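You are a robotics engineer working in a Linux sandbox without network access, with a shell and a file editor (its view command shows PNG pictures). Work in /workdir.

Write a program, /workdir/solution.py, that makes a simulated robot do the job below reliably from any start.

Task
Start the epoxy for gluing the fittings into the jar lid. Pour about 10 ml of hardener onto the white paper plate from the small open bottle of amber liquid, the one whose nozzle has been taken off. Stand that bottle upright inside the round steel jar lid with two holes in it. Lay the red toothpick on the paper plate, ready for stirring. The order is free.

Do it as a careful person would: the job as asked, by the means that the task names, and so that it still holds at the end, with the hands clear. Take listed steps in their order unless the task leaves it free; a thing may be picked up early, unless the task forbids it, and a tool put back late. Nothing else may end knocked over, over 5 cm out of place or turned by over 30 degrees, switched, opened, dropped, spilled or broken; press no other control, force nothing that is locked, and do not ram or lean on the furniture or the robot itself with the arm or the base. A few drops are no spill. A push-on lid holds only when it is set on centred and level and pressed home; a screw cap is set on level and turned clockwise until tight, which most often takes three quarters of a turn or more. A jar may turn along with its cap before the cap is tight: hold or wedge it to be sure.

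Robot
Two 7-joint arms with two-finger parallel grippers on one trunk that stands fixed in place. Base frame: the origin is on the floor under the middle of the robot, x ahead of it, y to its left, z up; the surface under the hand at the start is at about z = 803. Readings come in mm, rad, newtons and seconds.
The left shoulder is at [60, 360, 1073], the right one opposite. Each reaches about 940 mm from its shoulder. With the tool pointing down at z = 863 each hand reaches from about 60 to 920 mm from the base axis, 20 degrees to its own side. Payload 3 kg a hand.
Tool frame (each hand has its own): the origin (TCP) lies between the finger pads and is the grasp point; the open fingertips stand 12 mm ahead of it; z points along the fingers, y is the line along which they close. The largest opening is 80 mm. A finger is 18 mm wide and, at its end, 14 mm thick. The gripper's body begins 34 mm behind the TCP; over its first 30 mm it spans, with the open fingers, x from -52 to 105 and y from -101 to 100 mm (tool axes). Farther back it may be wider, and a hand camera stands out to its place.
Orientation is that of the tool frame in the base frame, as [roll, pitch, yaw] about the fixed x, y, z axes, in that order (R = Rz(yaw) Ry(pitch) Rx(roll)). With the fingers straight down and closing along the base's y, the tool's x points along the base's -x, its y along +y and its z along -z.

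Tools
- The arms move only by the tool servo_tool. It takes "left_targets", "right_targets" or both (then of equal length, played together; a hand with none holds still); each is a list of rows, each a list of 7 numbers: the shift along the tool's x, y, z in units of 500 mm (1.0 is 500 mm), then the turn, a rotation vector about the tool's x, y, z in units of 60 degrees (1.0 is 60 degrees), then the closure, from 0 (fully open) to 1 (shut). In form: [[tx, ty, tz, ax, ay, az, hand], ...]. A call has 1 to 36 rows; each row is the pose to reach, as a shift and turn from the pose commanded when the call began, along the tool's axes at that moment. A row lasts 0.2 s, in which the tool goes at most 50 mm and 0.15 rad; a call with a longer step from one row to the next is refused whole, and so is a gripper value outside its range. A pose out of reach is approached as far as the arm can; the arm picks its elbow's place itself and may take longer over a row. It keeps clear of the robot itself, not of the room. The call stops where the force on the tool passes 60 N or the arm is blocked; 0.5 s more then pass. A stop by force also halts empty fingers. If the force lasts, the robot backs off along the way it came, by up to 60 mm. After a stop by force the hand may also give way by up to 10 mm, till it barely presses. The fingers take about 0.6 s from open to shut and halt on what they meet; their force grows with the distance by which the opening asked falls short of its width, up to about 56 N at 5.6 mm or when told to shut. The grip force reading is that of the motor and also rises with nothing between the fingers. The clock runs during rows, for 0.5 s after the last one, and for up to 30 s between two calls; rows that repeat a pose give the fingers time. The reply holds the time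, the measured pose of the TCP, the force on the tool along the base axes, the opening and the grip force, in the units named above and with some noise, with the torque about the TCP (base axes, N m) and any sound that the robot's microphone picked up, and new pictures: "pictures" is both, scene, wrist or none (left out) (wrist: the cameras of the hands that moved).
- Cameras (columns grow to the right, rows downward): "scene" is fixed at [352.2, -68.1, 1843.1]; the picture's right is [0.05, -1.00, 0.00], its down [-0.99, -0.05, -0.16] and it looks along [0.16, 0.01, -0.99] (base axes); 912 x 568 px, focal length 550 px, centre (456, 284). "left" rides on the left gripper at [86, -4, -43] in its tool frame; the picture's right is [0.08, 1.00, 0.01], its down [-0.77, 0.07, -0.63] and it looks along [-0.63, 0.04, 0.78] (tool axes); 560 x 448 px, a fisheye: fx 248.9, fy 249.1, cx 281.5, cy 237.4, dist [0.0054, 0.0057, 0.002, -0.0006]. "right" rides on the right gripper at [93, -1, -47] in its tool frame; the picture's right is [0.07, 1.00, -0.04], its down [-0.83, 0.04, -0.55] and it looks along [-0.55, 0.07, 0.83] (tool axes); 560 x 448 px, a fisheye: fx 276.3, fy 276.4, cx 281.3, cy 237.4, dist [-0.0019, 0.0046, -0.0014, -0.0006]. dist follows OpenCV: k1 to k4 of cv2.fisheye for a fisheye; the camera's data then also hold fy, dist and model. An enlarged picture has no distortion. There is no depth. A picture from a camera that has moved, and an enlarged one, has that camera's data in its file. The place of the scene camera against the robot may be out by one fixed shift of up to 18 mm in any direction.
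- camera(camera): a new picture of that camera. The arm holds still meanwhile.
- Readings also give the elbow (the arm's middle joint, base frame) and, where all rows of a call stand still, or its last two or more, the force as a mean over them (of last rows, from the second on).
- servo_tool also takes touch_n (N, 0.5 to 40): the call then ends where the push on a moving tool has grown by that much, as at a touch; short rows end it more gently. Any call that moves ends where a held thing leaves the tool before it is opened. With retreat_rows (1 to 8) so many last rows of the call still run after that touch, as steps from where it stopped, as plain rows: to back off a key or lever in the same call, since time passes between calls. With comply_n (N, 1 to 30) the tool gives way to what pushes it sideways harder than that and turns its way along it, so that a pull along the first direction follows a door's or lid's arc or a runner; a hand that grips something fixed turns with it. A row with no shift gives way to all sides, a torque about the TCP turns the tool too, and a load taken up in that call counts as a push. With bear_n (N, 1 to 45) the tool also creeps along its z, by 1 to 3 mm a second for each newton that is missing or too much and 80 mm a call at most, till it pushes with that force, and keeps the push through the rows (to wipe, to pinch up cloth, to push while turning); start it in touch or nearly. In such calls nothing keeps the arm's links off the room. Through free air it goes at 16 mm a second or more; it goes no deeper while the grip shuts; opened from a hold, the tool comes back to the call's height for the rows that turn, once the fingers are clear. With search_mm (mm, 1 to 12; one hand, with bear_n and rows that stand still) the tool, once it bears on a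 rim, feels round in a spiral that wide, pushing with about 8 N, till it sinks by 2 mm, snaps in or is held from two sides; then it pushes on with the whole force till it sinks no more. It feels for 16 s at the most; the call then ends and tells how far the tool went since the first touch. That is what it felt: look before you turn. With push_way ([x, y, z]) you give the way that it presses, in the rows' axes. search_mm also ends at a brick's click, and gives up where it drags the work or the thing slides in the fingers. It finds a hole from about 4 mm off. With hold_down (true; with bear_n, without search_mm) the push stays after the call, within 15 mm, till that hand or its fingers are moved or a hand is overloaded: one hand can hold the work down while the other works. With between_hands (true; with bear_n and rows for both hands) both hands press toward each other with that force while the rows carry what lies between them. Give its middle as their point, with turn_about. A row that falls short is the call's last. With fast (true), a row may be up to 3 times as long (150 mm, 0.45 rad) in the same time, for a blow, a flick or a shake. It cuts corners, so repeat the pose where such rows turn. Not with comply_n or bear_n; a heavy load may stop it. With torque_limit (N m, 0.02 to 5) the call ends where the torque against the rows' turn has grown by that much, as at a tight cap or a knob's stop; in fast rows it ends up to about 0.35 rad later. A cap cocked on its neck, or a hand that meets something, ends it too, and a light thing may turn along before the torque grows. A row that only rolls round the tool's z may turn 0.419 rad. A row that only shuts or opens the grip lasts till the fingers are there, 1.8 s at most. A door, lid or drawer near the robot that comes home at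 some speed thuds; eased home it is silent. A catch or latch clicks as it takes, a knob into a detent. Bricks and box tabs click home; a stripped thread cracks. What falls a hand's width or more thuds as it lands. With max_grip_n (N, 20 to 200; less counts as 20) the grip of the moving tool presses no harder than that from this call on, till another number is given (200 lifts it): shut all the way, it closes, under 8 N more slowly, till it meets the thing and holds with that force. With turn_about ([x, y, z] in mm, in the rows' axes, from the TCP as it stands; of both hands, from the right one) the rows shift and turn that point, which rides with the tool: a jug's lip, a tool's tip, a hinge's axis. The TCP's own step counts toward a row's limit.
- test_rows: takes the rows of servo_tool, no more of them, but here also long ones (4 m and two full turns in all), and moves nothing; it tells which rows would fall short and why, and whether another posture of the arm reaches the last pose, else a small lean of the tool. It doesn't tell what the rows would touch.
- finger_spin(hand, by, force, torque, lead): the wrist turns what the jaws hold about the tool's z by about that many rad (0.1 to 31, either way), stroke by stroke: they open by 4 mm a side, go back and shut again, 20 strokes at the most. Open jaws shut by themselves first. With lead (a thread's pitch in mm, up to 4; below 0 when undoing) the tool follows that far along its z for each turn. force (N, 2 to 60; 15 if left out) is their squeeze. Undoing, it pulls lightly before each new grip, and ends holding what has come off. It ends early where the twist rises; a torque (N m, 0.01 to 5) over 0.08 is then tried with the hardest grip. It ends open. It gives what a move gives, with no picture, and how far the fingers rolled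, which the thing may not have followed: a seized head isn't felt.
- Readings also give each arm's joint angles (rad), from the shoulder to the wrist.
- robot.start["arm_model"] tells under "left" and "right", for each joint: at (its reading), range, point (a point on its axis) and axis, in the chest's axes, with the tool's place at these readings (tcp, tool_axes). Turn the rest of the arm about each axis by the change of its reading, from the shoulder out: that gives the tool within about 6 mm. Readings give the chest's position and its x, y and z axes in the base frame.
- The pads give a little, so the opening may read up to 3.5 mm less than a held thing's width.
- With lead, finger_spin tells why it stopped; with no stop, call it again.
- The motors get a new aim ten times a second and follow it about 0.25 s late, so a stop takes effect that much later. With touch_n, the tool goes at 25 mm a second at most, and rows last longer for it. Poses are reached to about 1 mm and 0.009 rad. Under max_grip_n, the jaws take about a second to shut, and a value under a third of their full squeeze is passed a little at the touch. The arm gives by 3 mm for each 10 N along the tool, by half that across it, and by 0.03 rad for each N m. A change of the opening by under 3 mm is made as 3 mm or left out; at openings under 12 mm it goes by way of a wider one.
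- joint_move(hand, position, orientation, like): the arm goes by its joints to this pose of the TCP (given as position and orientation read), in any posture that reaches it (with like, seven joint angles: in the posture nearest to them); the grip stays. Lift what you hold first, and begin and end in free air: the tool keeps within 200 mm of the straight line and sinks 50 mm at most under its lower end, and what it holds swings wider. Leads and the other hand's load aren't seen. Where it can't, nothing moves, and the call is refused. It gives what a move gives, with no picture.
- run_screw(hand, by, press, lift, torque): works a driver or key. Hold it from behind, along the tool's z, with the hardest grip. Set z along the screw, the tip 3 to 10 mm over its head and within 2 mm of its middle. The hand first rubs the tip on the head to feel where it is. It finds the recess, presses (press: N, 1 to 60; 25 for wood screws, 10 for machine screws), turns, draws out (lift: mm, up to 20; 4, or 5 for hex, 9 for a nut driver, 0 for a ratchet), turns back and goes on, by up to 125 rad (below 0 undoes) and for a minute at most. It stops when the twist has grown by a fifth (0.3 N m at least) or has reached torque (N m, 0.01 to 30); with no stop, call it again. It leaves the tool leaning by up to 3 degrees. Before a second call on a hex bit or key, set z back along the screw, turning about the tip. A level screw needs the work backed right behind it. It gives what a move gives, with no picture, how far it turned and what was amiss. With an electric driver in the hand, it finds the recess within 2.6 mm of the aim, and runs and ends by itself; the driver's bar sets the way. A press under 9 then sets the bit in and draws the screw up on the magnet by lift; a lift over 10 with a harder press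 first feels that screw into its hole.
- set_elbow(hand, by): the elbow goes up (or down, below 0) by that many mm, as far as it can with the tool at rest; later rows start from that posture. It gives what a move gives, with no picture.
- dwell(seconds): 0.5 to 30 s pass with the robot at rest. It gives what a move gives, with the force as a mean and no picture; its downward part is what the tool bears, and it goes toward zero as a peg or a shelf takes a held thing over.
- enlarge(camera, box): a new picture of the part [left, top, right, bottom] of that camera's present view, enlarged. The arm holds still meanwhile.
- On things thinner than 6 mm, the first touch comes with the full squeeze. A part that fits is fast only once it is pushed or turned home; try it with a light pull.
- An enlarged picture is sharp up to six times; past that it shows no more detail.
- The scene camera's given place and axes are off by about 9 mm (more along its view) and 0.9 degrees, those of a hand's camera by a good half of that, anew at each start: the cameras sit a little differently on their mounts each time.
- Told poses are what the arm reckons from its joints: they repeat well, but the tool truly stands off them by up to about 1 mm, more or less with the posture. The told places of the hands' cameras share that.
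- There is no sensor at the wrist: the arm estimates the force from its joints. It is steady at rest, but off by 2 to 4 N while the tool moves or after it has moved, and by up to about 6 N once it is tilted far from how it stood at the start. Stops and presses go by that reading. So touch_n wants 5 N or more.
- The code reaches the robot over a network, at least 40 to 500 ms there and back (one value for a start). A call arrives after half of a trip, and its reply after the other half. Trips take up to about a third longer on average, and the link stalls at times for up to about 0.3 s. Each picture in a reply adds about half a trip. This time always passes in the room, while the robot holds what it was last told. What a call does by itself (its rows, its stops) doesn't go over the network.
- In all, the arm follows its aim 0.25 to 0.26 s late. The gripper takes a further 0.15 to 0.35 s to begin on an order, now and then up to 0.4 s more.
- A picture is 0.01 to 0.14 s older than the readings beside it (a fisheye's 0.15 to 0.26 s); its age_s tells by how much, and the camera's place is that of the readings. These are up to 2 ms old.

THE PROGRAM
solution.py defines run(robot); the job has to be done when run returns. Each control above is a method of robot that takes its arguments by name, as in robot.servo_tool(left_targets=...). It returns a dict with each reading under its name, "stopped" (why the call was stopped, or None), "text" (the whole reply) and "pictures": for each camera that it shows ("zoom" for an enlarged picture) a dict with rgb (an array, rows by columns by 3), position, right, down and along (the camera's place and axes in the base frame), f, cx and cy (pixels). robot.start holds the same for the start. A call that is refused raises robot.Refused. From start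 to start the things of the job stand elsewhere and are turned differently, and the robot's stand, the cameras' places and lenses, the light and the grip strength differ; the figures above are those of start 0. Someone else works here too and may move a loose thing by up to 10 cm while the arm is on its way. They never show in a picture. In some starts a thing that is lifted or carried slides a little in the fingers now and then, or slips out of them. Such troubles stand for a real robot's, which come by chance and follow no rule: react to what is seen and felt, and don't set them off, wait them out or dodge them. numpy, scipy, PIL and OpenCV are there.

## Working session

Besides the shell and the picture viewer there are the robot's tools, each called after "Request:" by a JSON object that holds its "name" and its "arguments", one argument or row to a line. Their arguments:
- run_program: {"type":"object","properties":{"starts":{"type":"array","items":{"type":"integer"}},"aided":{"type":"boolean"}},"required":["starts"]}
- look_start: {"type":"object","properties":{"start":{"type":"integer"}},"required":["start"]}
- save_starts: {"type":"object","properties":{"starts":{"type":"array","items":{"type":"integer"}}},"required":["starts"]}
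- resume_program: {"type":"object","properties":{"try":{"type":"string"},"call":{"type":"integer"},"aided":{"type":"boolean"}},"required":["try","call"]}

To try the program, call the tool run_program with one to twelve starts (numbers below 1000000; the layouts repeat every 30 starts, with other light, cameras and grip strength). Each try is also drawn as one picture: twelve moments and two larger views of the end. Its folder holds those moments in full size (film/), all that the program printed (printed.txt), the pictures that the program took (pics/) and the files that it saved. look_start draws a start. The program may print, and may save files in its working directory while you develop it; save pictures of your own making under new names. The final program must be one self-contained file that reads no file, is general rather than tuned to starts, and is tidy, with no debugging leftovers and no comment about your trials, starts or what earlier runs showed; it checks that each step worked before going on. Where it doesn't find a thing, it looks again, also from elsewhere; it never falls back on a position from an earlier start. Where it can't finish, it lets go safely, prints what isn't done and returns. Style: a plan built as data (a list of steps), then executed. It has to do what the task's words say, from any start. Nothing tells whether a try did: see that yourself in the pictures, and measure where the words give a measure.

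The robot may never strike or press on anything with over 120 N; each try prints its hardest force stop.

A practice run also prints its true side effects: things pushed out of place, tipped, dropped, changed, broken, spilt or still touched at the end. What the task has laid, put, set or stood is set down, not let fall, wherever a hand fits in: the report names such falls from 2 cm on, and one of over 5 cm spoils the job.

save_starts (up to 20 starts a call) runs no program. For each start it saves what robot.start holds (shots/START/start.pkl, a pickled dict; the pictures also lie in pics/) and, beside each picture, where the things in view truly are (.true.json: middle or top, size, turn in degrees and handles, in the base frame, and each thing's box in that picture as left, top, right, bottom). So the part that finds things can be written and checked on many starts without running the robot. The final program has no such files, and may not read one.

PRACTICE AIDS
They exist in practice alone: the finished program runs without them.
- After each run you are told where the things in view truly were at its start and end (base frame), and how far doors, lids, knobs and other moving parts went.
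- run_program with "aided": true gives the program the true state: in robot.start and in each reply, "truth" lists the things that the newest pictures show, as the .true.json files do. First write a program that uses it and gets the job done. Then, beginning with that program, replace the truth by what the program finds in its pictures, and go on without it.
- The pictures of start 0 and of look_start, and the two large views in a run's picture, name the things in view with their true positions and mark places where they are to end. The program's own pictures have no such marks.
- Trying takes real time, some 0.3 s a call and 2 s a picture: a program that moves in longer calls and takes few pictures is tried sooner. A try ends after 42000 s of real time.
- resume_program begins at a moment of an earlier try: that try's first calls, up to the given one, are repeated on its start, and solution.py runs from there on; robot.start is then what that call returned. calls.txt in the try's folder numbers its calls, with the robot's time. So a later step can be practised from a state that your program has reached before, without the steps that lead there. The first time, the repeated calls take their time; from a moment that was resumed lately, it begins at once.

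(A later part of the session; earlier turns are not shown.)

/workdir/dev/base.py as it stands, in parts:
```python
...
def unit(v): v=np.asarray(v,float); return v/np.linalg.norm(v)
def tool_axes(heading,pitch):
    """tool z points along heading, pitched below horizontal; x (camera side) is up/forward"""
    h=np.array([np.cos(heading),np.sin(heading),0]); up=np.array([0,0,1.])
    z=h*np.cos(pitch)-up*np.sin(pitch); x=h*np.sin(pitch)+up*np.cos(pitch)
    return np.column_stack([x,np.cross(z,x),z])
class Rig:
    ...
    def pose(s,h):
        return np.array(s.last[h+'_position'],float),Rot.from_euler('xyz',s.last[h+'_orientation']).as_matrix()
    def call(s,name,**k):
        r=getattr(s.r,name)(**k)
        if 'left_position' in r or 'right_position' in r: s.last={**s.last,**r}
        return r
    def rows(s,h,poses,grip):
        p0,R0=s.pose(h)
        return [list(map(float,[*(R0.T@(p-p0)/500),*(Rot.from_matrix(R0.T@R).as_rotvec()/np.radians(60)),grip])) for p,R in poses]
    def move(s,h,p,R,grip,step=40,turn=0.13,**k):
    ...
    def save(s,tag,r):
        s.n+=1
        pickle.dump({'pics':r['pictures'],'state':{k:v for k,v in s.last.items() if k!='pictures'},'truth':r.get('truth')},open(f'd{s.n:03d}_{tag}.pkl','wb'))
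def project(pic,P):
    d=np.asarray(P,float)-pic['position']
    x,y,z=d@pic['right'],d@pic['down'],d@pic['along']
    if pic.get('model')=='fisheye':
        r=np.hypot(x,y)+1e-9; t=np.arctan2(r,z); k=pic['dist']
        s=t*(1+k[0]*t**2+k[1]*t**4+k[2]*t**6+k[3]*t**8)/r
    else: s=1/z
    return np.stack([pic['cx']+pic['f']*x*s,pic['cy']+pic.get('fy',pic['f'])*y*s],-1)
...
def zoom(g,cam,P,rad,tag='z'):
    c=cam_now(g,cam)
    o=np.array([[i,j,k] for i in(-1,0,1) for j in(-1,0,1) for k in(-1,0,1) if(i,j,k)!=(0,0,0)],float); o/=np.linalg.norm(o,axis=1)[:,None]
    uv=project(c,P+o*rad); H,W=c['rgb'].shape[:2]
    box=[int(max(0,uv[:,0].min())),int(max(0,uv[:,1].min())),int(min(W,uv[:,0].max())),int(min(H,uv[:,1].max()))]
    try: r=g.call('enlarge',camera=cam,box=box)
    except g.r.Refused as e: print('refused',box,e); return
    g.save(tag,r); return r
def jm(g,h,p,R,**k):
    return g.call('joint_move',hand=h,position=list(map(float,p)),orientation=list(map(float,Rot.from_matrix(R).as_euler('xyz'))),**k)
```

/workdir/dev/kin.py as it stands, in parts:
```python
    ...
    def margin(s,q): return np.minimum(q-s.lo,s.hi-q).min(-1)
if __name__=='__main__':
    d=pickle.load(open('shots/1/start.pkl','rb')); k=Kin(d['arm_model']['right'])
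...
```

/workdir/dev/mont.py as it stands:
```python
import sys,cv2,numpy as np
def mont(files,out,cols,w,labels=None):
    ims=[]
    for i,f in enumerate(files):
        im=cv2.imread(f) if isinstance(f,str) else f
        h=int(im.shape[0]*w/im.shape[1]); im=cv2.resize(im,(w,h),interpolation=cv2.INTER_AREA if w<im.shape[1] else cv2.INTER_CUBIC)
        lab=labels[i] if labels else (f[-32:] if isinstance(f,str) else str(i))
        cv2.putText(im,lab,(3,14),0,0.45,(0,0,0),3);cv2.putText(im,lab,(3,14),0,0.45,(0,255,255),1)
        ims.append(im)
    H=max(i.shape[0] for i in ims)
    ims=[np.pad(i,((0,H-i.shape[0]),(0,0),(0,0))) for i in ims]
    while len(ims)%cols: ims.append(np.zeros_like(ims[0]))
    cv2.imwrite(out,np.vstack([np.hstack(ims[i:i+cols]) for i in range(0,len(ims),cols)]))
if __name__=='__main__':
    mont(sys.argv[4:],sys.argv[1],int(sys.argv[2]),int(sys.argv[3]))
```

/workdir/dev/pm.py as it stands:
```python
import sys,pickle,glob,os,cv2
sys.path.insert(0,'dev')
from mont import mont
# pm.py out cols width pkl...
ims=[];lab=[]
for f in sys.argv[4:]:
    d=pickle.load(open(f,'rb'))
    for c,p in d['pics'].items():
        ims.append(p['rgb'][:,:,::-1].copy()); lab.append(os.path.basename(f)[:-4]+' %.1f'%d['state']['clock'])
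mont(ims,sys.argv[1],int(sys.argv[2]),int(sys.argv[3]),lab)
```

View /workdir/view/a.jpg

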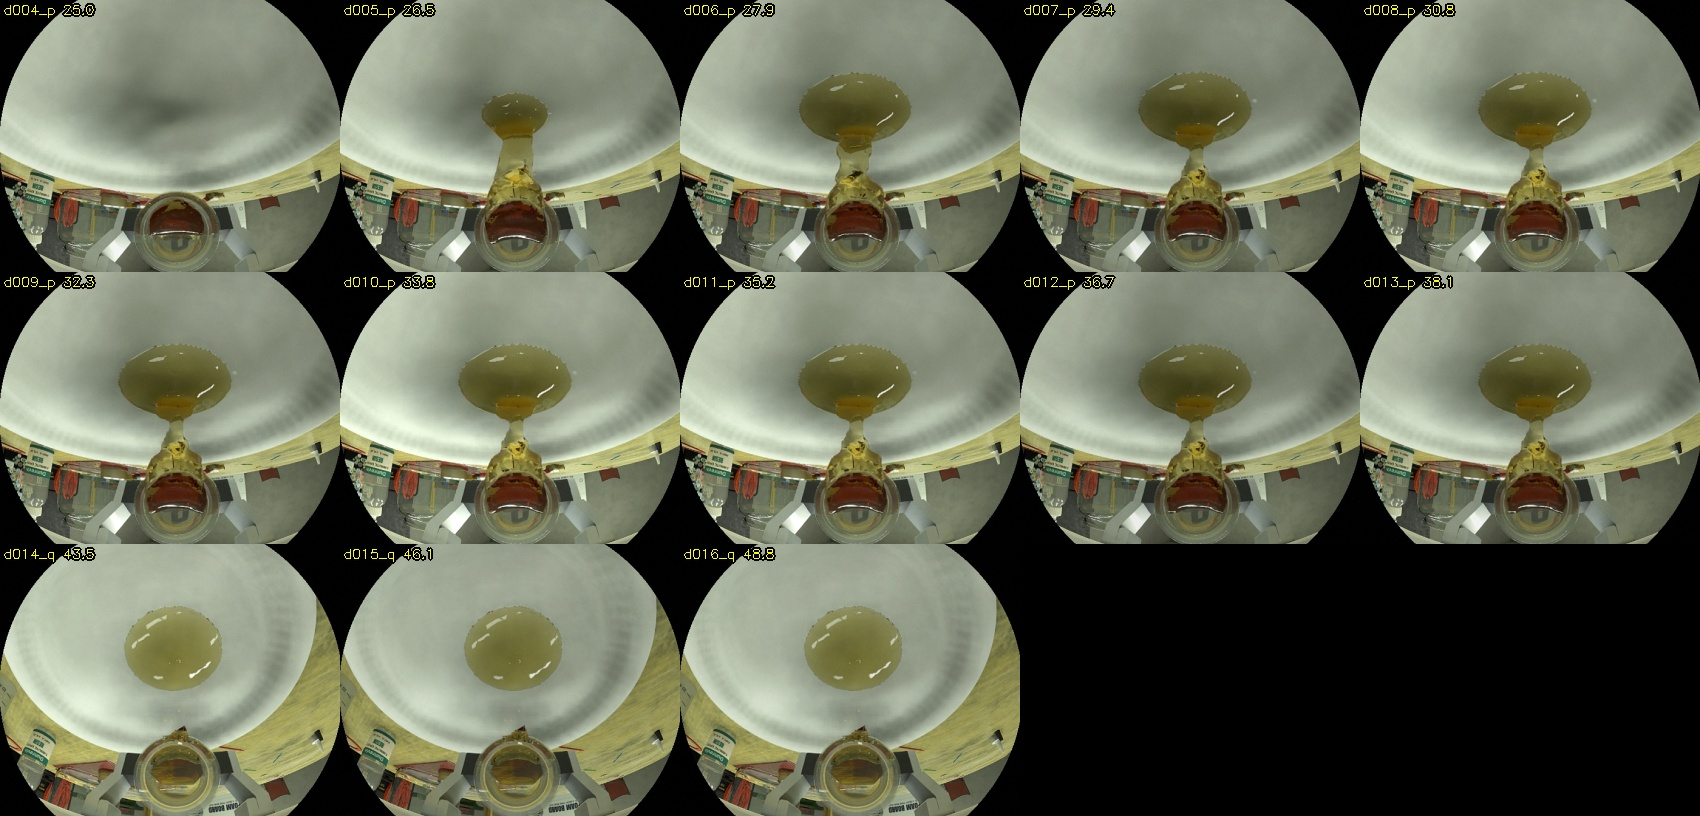

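View /workdir/view/b.jpg

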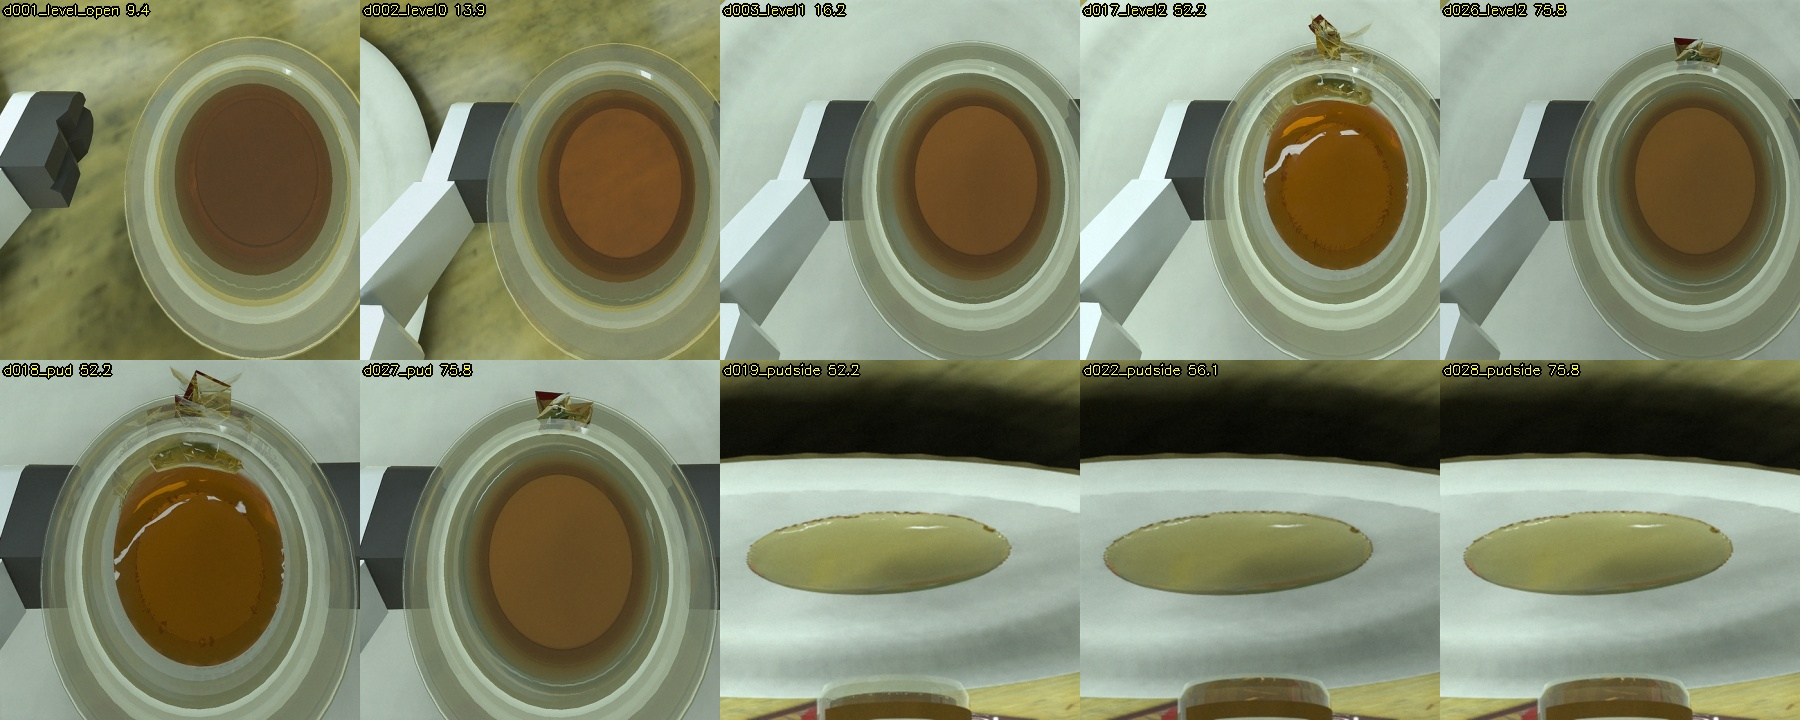

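```bash
cd /workdir; cat > dev/sideview.py <<'E'
import sys,pickle; sys.path.insert(0,'dev')
from base import *
def side(pic,foot,half=35,zr=(-8,124),s=7):
    d=foot-pic['position']; d[2]=0; d=unit(d); u=np.cross(d,[0,0,1.])
    a,z=np.meshgrid(np.arange(-half,half,1/s),np.arange(zr[1],zr[0],-1/s))
    uv=project(pic,foot+a[...,None]*u+z[...,None]*np.array([0,0,1.])).astype(np.float32)
    im=cv2.remap(pic['rgb'],uv[...,0],uv[...,1],cv2.INTER_CUBIC)[:,:,::-1].copy()
    for zz in range(0,zr[1],5 if s>10 else 10):
        y=int((zr[1]-zz)*s); cv2.line(im,(0,y),(25,y),(0,0,255),1); cv2.putText(im,str(zz),(27,y+4),0,.4,(0,0,255),1)
    for aa in range(-half//10*10,half,10):
        x=int((aa+half)*s); cv2.line(im,(x,0),(x,20),(0,0,255),1)
    return im
if __name__=='__main__':
    p=pickle.load(open('runs/005_start4/d001_side.pkl','rb'))['pics']['zoom']
    print(p['position'])
    cv2.imwrite('view/a.jpg',side(p,np.array([533,94,796.])))
E
python3 dev/sideview.py
```

```text
[ 457.7 -119.9  896.7]
```

View /workdir/view/a.jpg

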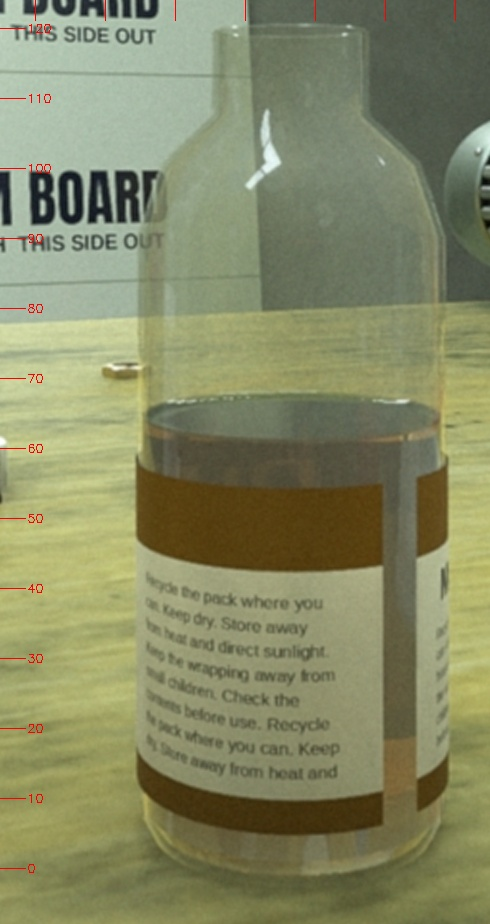

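```bash
cd /workdir; R=runs/006_start4; python3 - <<'E'
import sys,pickle,glob; sys.path.insert(0,'dev')
from mont import mont
ims=[];lab=[]
for t in (30,50,60,70,78,82,86,90):
    p=pickle.load(open(glob.glob(f'runs/006_start4/*_w{t}.pkl')[0],'rb'))['pics']['left']['rgb']
    ims.append(p[278:448,205:375,::-1].copy()); lab.append(str(t))
for t in (50,70,82,86):
    p=pickle.load(open(glob.glob(f'runs/006_start4/*_r{t}.pkl')[0],'rb'))['pics']['zoom']['rgb']
    ims.append(p[90:410,170:490,::-1][::-1,::-1].copy()); lab.append(str(t))
mont(ims,'view/a.jpg',4,340,lab)
E
```

```text
(no output)
```

View /workdir/view/a.jpg

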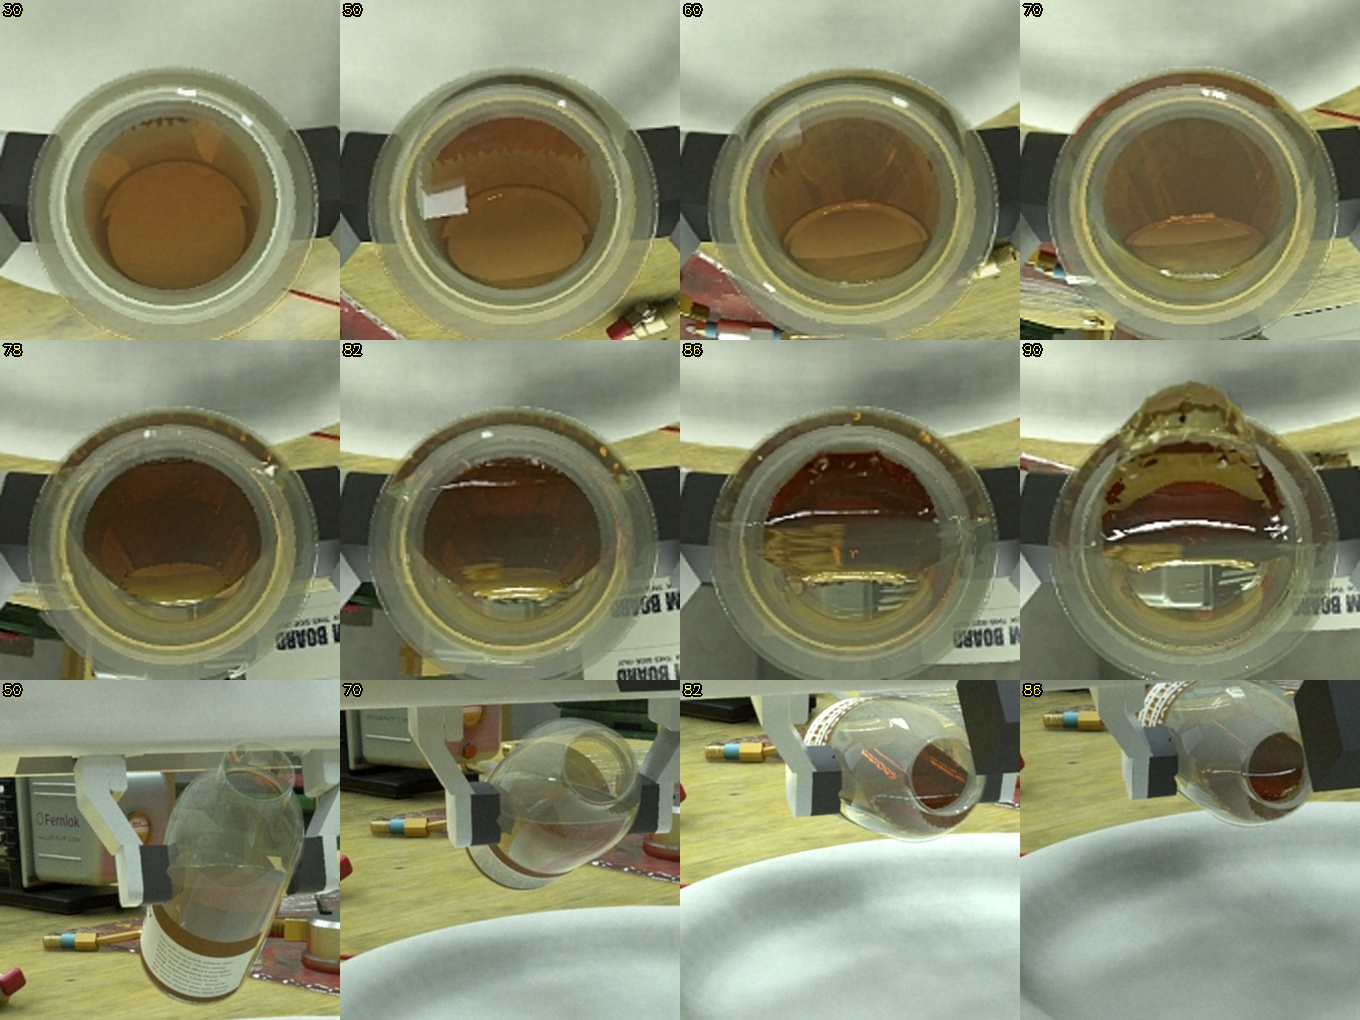

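```bash
cd /workdir; cat > dev/e4.py <<'E'
import time
def run(robot):
    g=Rig(robot); t0=time.time()
    T={t['name']:t for t in robot.start['truth']}
    b=np.array(T['epoxy hardener bottle']['centre']); z0=b[2]-58
    pl=np.array([560,-10,z0])
    hd=np.arctan2(b[1]-360,b[0]-60)-np.radians(80)
    Rr=tool_axes(np.radians(95),np.radians(40))@np.diag([-1,-1,1])
    jm(g,'right',b+[12,-100,200],Rr)
    g.move('right',b+[12,-100,50],Rr,0)
    zoom(g,'right',b,65,'side0')
    g.move('right',b+[12,-100,150],Rr,0)
    g.move('right',b+[12,-280,200],Rr,0)
    PI=25
    R=tool_axes(hd,np.radians(PI))
    g.move('left',b-R[:,2]*90+[0,0,130],R,0)
    G=b+[0,0,12]
    r=g.move('left',G-R[:,2]*70,R,0)
    r=g.move('left',G,R,0,step=10)
    zoom(g,'left',b+[0,0,58],19,'level_open')
    r=g.call('servo_tool',left_targets=[[0,0,0,0,0,0,1]]*1,max_grip_n=20)
    print('t',time.time()-t0)
    r=g.move('left',G+[0,0,40],R,1,step=15)
    lip=R.T@(np.array([0,0,46.])+np.array([np.cos(hd),np.sin(hd),0])*11)
    def go(tilt,**k):
        Rt=tool_axes(hd,np.radians(PI+tilt))
        L=pl+[0,0,34+max(0,116*np.cos(np.radians(tilt)))]
        return g.move('left',L-Rt@lip,Rt,1,step=25,**k)
    for t in (30,60,84): go(t,turn=.1)
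    print('t',time.time()-t0)
    for t in np.arange(85,95.1,1):
        r=go(t,pictures='wrist'); g.save(f'p{t:.0f}',r); print(t,r['clock'],time.time()-t0)
    for i in range(2):
        r=g.call('dwell',seconds=1); r=g.call('camera',camera='left'); g.save('pw',r)
    r=go(70,turn=.14,pictures='wrist'); g.save('pb',r)
    r=g.call('dwell',seconds=2); r=g.call('camera',camera='left'); g.save('pc',r)
    go(40); zoom(g,'left',pl,55,'pud')
    g.move('left',G+[0,0,30],R,1,step=25)
    g.move('left',G+[0,0,-3],R,1,step=10,touch_n=6)
    g.call('servo_tool',left_targets=[[0,0,0,0,0,0,0]])
    g.call('dwell',seconds=10)
    zoom(g,'left',b+[0,0,58],19,'level_end')
    g.move('left',G-R[:,2]*70,R,0)
    g.move('left',G+[0,250,200],R,0)
    print('t',time.time()-t0)
    g.move('right',b+[12,-100,150],Rr,0)
    g.move('right',b+[12,-100,50],Rr,0)
    zoom(g,'right',b,65,'side1')
    g.move('right',b+[25,-130,20],Rr,0)
    zoom(g,'right',pl,45,'pudside')
    g.move('right',b+[25,-400,250],Rr,0)
    zoom(g,'scene',pl,80,'pudtop')
E
cat dev/base.py dev/e4.py > solution.py
```

```text
(no output)
```

Request:
{"name": "run_program", "arguments": {
  "starts": [4],
  "aided": true
}}

```text
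start 4: the program ran to its end; ended at 68 s after 48 calls; force stops 0; side effects: spilled 19 ml or g; something was spilt; picture: runs/008_start4/film.png
truly, at the start (base frame, mm): epoxy hardener bottle middle [533.0, 94.0, 854.0], turned -161.0 degrees; paper plate middle [747.0, 64.0, 806.0], turned -103.0 degrees; steel jar lid middle [534.0, -290.0, 811.0], turned 177.0 degrees; red toothpick middle [711.0, 242.0, 797.0], turned 129.0 degrees; hardener tip cap middle [527.0, 327.0, 808.0], turned -85.0 degrees; hardener nozzle middle [525.0, 348.0, 817.0], turned -85.0 degrees; blue shop towel middle [787.0, -242.0, 808.0], its own corners [[720.0, -188.0, 799.0], [717.0, -200.0, 805.0], [703.0, -211.0, 806.0], [721.0, -188.0, 814.0]], 29% lying open; wooden mixing stick middle [777.0, -105.0, 797.0], turned 17.0 degrees; wooden mixing stick middle [822.0, -134.0, 797.0], turned 3.0 degrees; blue toothpick middle [612.0, 395.0, 797.0], turned -103.0 degrees
truly, at the end (base frame, mm): 
truly, parts that move: red valve lever turns from 90 (shut) to 0 (open) degrees: 24 at the start, 24 to 24 on the way, 24 at the end
t 16.276240348815918
t 34.1322865486145
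85.0 24.6 46.25161528587341
86.0 25.4 58.78633952140808
87.0 26.2 71.10456347465515
88.0 27.0 83.6680555343628
89.0 27.8 95.77583336830139
90.0 28.6 109.5247118473053
91.0 29.4 124.44392561912537
92.0 30.2 139.43843483924866
93.0 31.1 154.27406907081604
94.0 31.9 167.78267788887024
95.0 32.6 182.49711894989014
STOP stopped in row 4 (left hand): the force on the tool changed by as much as was asked; the commanded pose now lies on the row's line, as far along as the tool got
t 383.40926456451416
```

```bash
cd /workdir; R=runs/008_start4; python3 dev/pm.py view/a.jpg 6 290 $R/*_p8[789].pkl $R/*_p9?.pkl $R/*_p[wbc].pkl $R/*pud*.pkl $R/*level*.pkl; python3 - <<'E'
import sys,glob; sys.path.insert(0,'dev')
from sideview import *
L=lambda t:pickle.load(open(glob.glob(f'runs/008_start4/*_{t}.pkl')[0],'rb'))['pics']['zoom']
cv2.imwrite('view/b.jpg',np.hstack([side(L(t),np.array([533,94,796.]),zr=(25,80),s=10) for t in('side0','side1')]))
print(L('side0')['position'],L('side1')['position'],L('pudside')['position'])
E
```

```text
[548.4 -92.9 868.5] [548.  -93.9 868.7] [ 561.4 -124.2  838.5]
```

View /workdir/view/a.jpg

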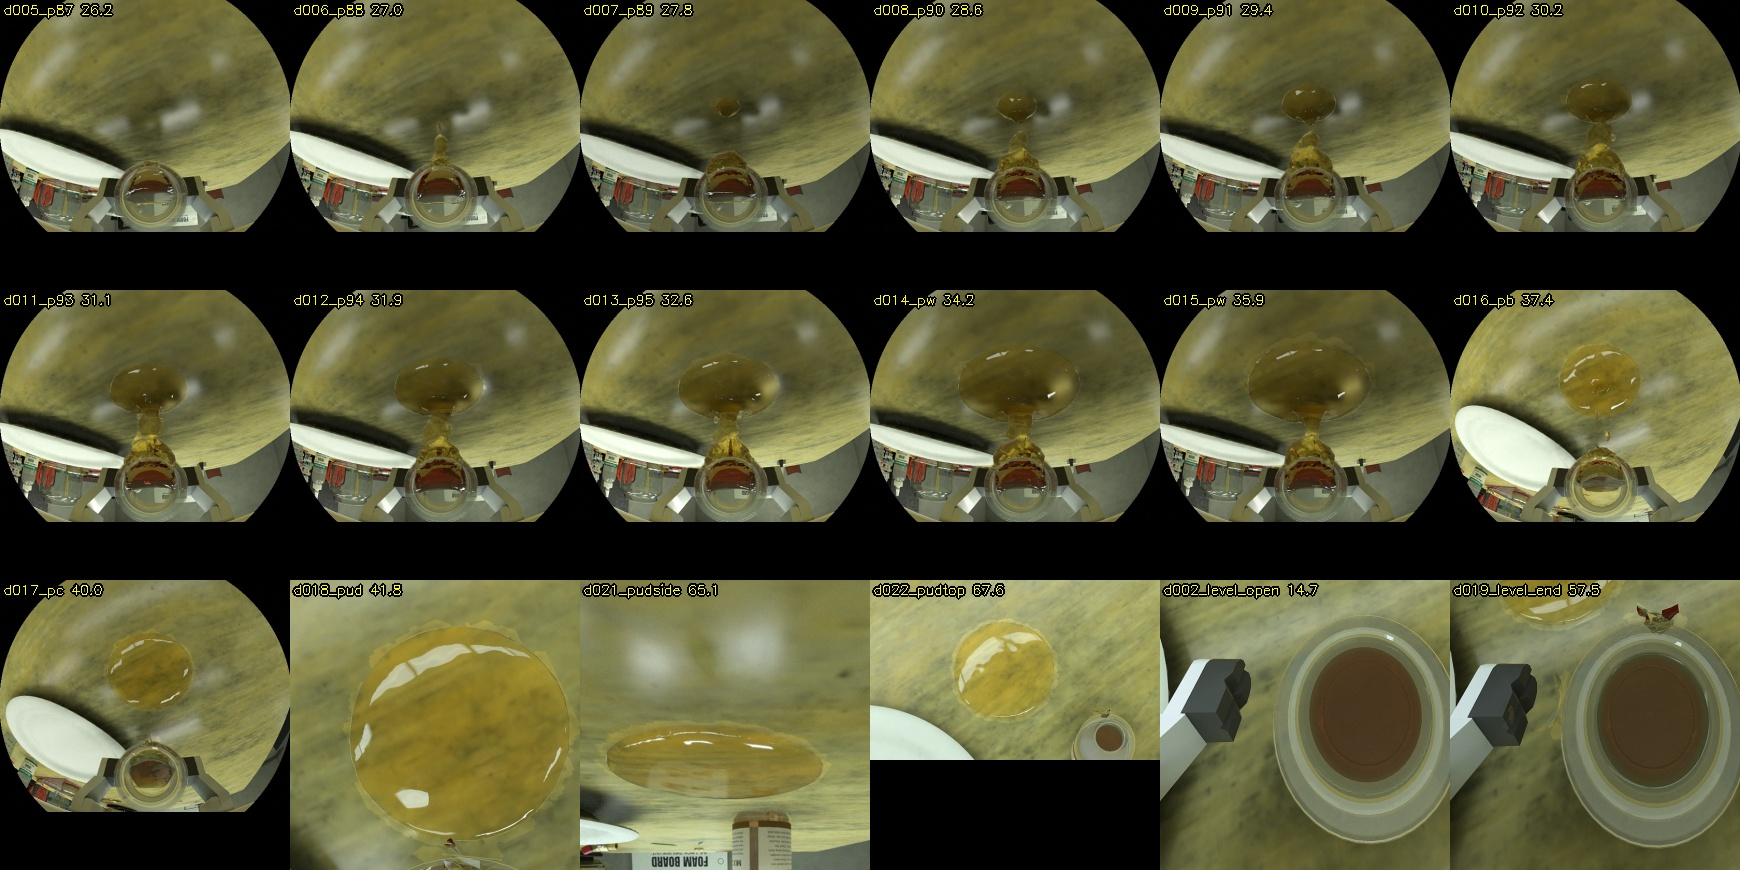

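View /workdir/view/b.jpg

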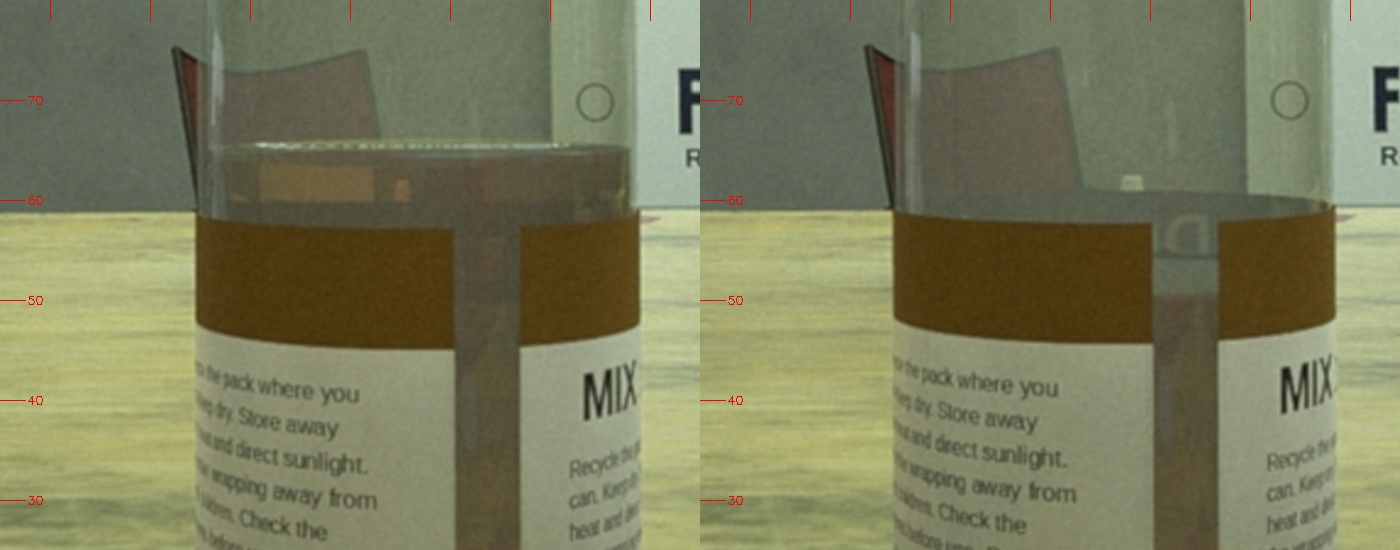

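```bash
cd /workdir; cat > dev/top.py <<'E'
import sys,pickle,glob; sys.path.insert(0,'dev')
from base import *
from mont import mont
def top(pic,c,half=60,s=3):
    y,x=np.meshgrid(np.arange(half,-half,-1/s),np.arange(half,-half,-1/s))
    uv=project(pic,np.stack([c[0]+x,c[1]+y,0*x+c[2]],-1)).astype(np.float32)
    return cv2.remap(pic['rgb'],uv[...,0],uv[...,1],cv2.INTER_LINEAR)
def L(run,t):
    d=pickle.load(open(sorted(glob.glob(f'runs/{run}*/*_{t}.pkl'))[-1],'rb'))['pics']; return list(d.values())[0]
def grid(im,s,n=10):
    im=im[:,:,::-1].copy(); im[::s*n,::2]=(255,0,0); im[::2,::s*n]=(255,0,0); return im
if __name__=='__main__':
    c=np.array([560,-10,797.]); c2=np.array([722,64,798.])
    it=[('008',t,c) for t in('p90','p91','p92','p93','p94','pud','pudtop')]+[('007','q',c2)]
    mont([grid(top(L(r,t),cc),3) for r,t,cc in it],'view/a.jpg',4,360,[i[1] for i in it])
E
python3 dev/top.py
```

```text
(no output)
```

View /workdir/view/a.jpg

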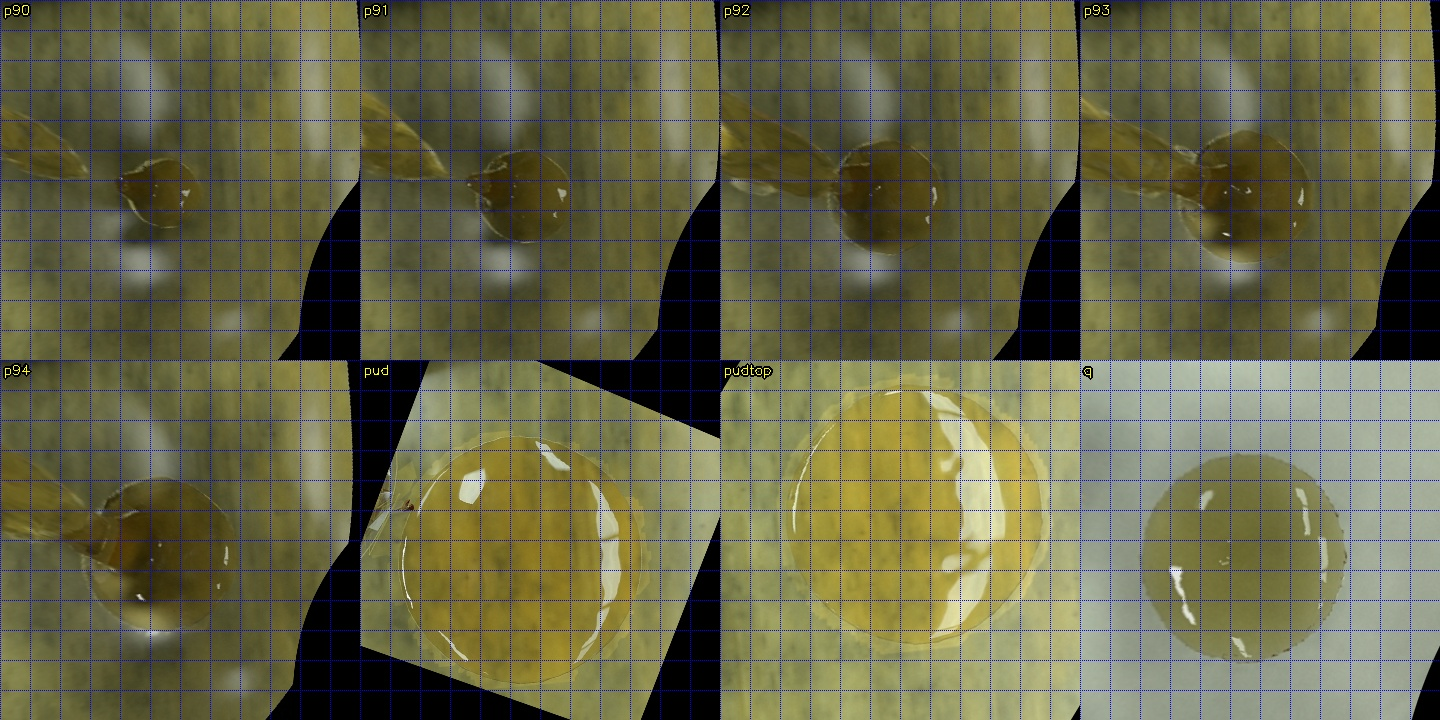

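```bash
cd /workdir; cat > dev/e5.py <<'E'
def both(g,goals,**k):
    n=1
    for h,(p,R) in goals.items():
        p0,R0=g.pose(h); n=max(n,int(np.ceil(max(np.linalg.norm(p-p0)/40,Rot.from_matrix(R0.T@R).magnitude()/.13))))
    a={}
    for h,(p,R) in goals.items():
        p0,R0=g.pose(h); rv=Rot.from_matrix(R0.T@R).as_rotvec()
        a[h+'_targets']=g.rows(h,[(p0+(p-p0)*min(i,n)/n,R0@Rot.from_rotvec(rv*min(i,n)/n).as_matrix()) for i in range(1,n+3)],0)
    r=g.call('servo_tool',**a,**k)
    print([k for k in r if 'reach' in k],r['stopped'],r['left_joint angles'],r['right_joint angles'],file=open('log.txt','a'))
    return r
def run(robot):
    g=Rig(robot); g.save('s',robot.start)
    D=np.radians
    for (pl,hl,ql),(pr,hr,qr) in [(((560,260,1090),-100,52),((540,-360,1090),100,52)),
                                  (((640,130,1060),-165,55),((660,-200,1060),165,55)),
                                  (((520,440,1050),-80,25),((520,-500,1050),80,25))]:
        r=both(g,{'left':(np.array(pl),tool_axes(D(hl),D(ql))),'right':(np.array(pr),tool_axes(D(hr),D(qr)))},pictures='wrist'); g.save('v',r)
    g.save('c',g.call('camera',camera='scene'))
E
cat dev/base.py dev/e5.py > solution.py
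```

```text
(no output)
```

Request:
{"name": "run_program", "arguments": {
  "starts": [0,9,22]
}}

```text
start 0: the program ran to its end; ended at 11 s after 4 calls; force stops 0; side effects: none; picture: runs/009_start0/film.png
truly, at the start (base frame, mm): 
truly, at the end (base frame, mm): 
truly, parts that move: red valve lever turns from 90 (shut) to 0 (open) degrees: 24 at the start, 24 to 24 on the way, 24 at the end

start 9: the program ran to its end; ended at 10 s after 4 calls; force stops 0; side effects: none; picture: runs/009_start9/film.png
truly, at the start (base frame, mm): epoxy hardener bottle middle [545.0, 375.0, 848.0], turned 9.0 degrees; paper plate middle [746.0, -66.0, 800.0], turned -71.0 degrees; steel jar lid middle [526.0, -505.0, 805.0], turned -90.0 degrees; red toothpick middle [521.0, 70.0, 791.0], turned -107.0 degrees; hardener tip cap middle [558.0, 243.0, 802.0], turned -89.0 degrees; hardener nozzle middle [557.0, 264.0, 811.0], turned -89.0 degrees; blue shop towel middle [771.0, -345.0, 802.0], its own corners [[709.0, -286.0, 793.0], [705.0, -297.0, 798.0], [690.0, -308.0, 800.0], [709.0, -286.0, 808.0]], 29% lying open; blue toothpick middle [640.0, 308.0, 791.0], turned -137.0 degrees; wooden mixing stick middle [814.0, -208.0, 791.0], turned 4.0 degrees; wooden mixing stick middle [830.0, -234.0, 791.0], turned -3.0 degrees; green toothpick middle [720.0, 324.0, 791.0], turned -58.0 degrees; brass ball valve middle [785.0, 237.0, 798.0], turned -89.0 degrees; red valve lever middle [797.0, 224.0, 803.0], turned to 24.0 degrees (shut 90.0, open 0.0); resin tip cap middle [900.0, 21.0, 929.0], turned -158.0 degrees; resin nozzle middle [900.0, 21.0, 915.0], turned -158.0 degrees
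truly, at the end (base frame, mm): 
truly, parts that move: red valve lever turns from 90 (shut) to 0 (open) degrees: 24 at the start, 24 to 24 on the way, 24 at the end

start 22: the program ran to its end; ended at 10 s after 4 calls; force stops 0; side effects: none; picture: runs/009_start22/film.png
truly, at the start (base frame, mm): 
truly, at the end (base frame, mm): 
truly, parts that move: red valve lever turns from 90 (shut) to 0 (open) degrees: 24 at the start, 24 to 24 on the way, 24 at the end
```

```bash
cd /workdir; cat runs/009_start*/log.txt; cat >> dev/top.py <<'E'
def ortho(pic,z,xr=(280,960),yr=(-700,560),s=2.0):
    y,x=np.meshgrid(np.arange(yr[1],yr[0],-s),np.arange(xr[1],xr[0],-s))
    uv=project(pic,np.stack([x,y,0*x+z],-1)).astype(np.float32)
    return cv2.remap(pic['rgb'],uv[...,0],uv[...,1],cv2.INTER_LINEAR)
E
python3 - <<'E'
import sys; sys.path.insert(0,'dev')
from top import *
ims=[]
for f in sorted(glob.glob('runs/009_start9/d*.pkl'))[1:]:
    for c,p in pickle.load(open(f,'rb'))['pics'].items(): ims.append(ortho(p,790)[:,:,::-1].copy())
mont(ims,'view/a.jpg',2,800)
E
```

```text
[] None [-0.04, -0.059, 0.019, 2.143, 0.688, 1.283, 1.098] [-0.091, -0.075, -0.134, 2.142, 0.6, 1.403, 0.967]
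[] None [0.15, 0.649, 0.183, 1.154, 0.218, 1.871, 0.595] [0.119, 0.66, 0.079, 1.119, 0.222, 1.915, 0.475]
[] None [-0.384, 0.03, -0.169, 2.269, 1.014, 1.539, 0.763] [-0.403, 0.138, -0.267, 2.129, 0.962, 1.656, 0.733]
[] None [0.009, -0.058, -0.026, 2.138, 0.677, 1.286, 1.105] [-0.016, -0.079, -0.209, 2.145, 0.599, 1.4, 0.97]
[] None [0.176, 0.634, 0.14, 1.175, 0.244, 1.855, 0.578] [0.164, 0.658, 0.01, 1.121, 0.253, 1.92, 0.452]
[] None [-0.34, 0.028, -0.209, 2.265, 1.011, 1.541, 0.77] [-0.335, 0.136, -0.333, 2.124, 0.958, 1.66, 0.74]
[] None [0.106, -0.058, -0.122, 2.14, 0.675, 1.281, 1.107] [-0.101, -0.073, -0.126, 2.14, 0.602, 1.407, 0.969]
[] None [0.236, 0.628, 0.049, 1.173, 0.286, 1.864, 0.553] [0.115, 0.66, 0.087, 1.119, 0.211, 1.915, 0.476]
[] None [-0.255, 0.037, -0.297, 2.255, 1.011, 1.546, 0.771] [-0.41, 0.134, -0.258, 2.129, 0.953, 1.653, 0.74]
```

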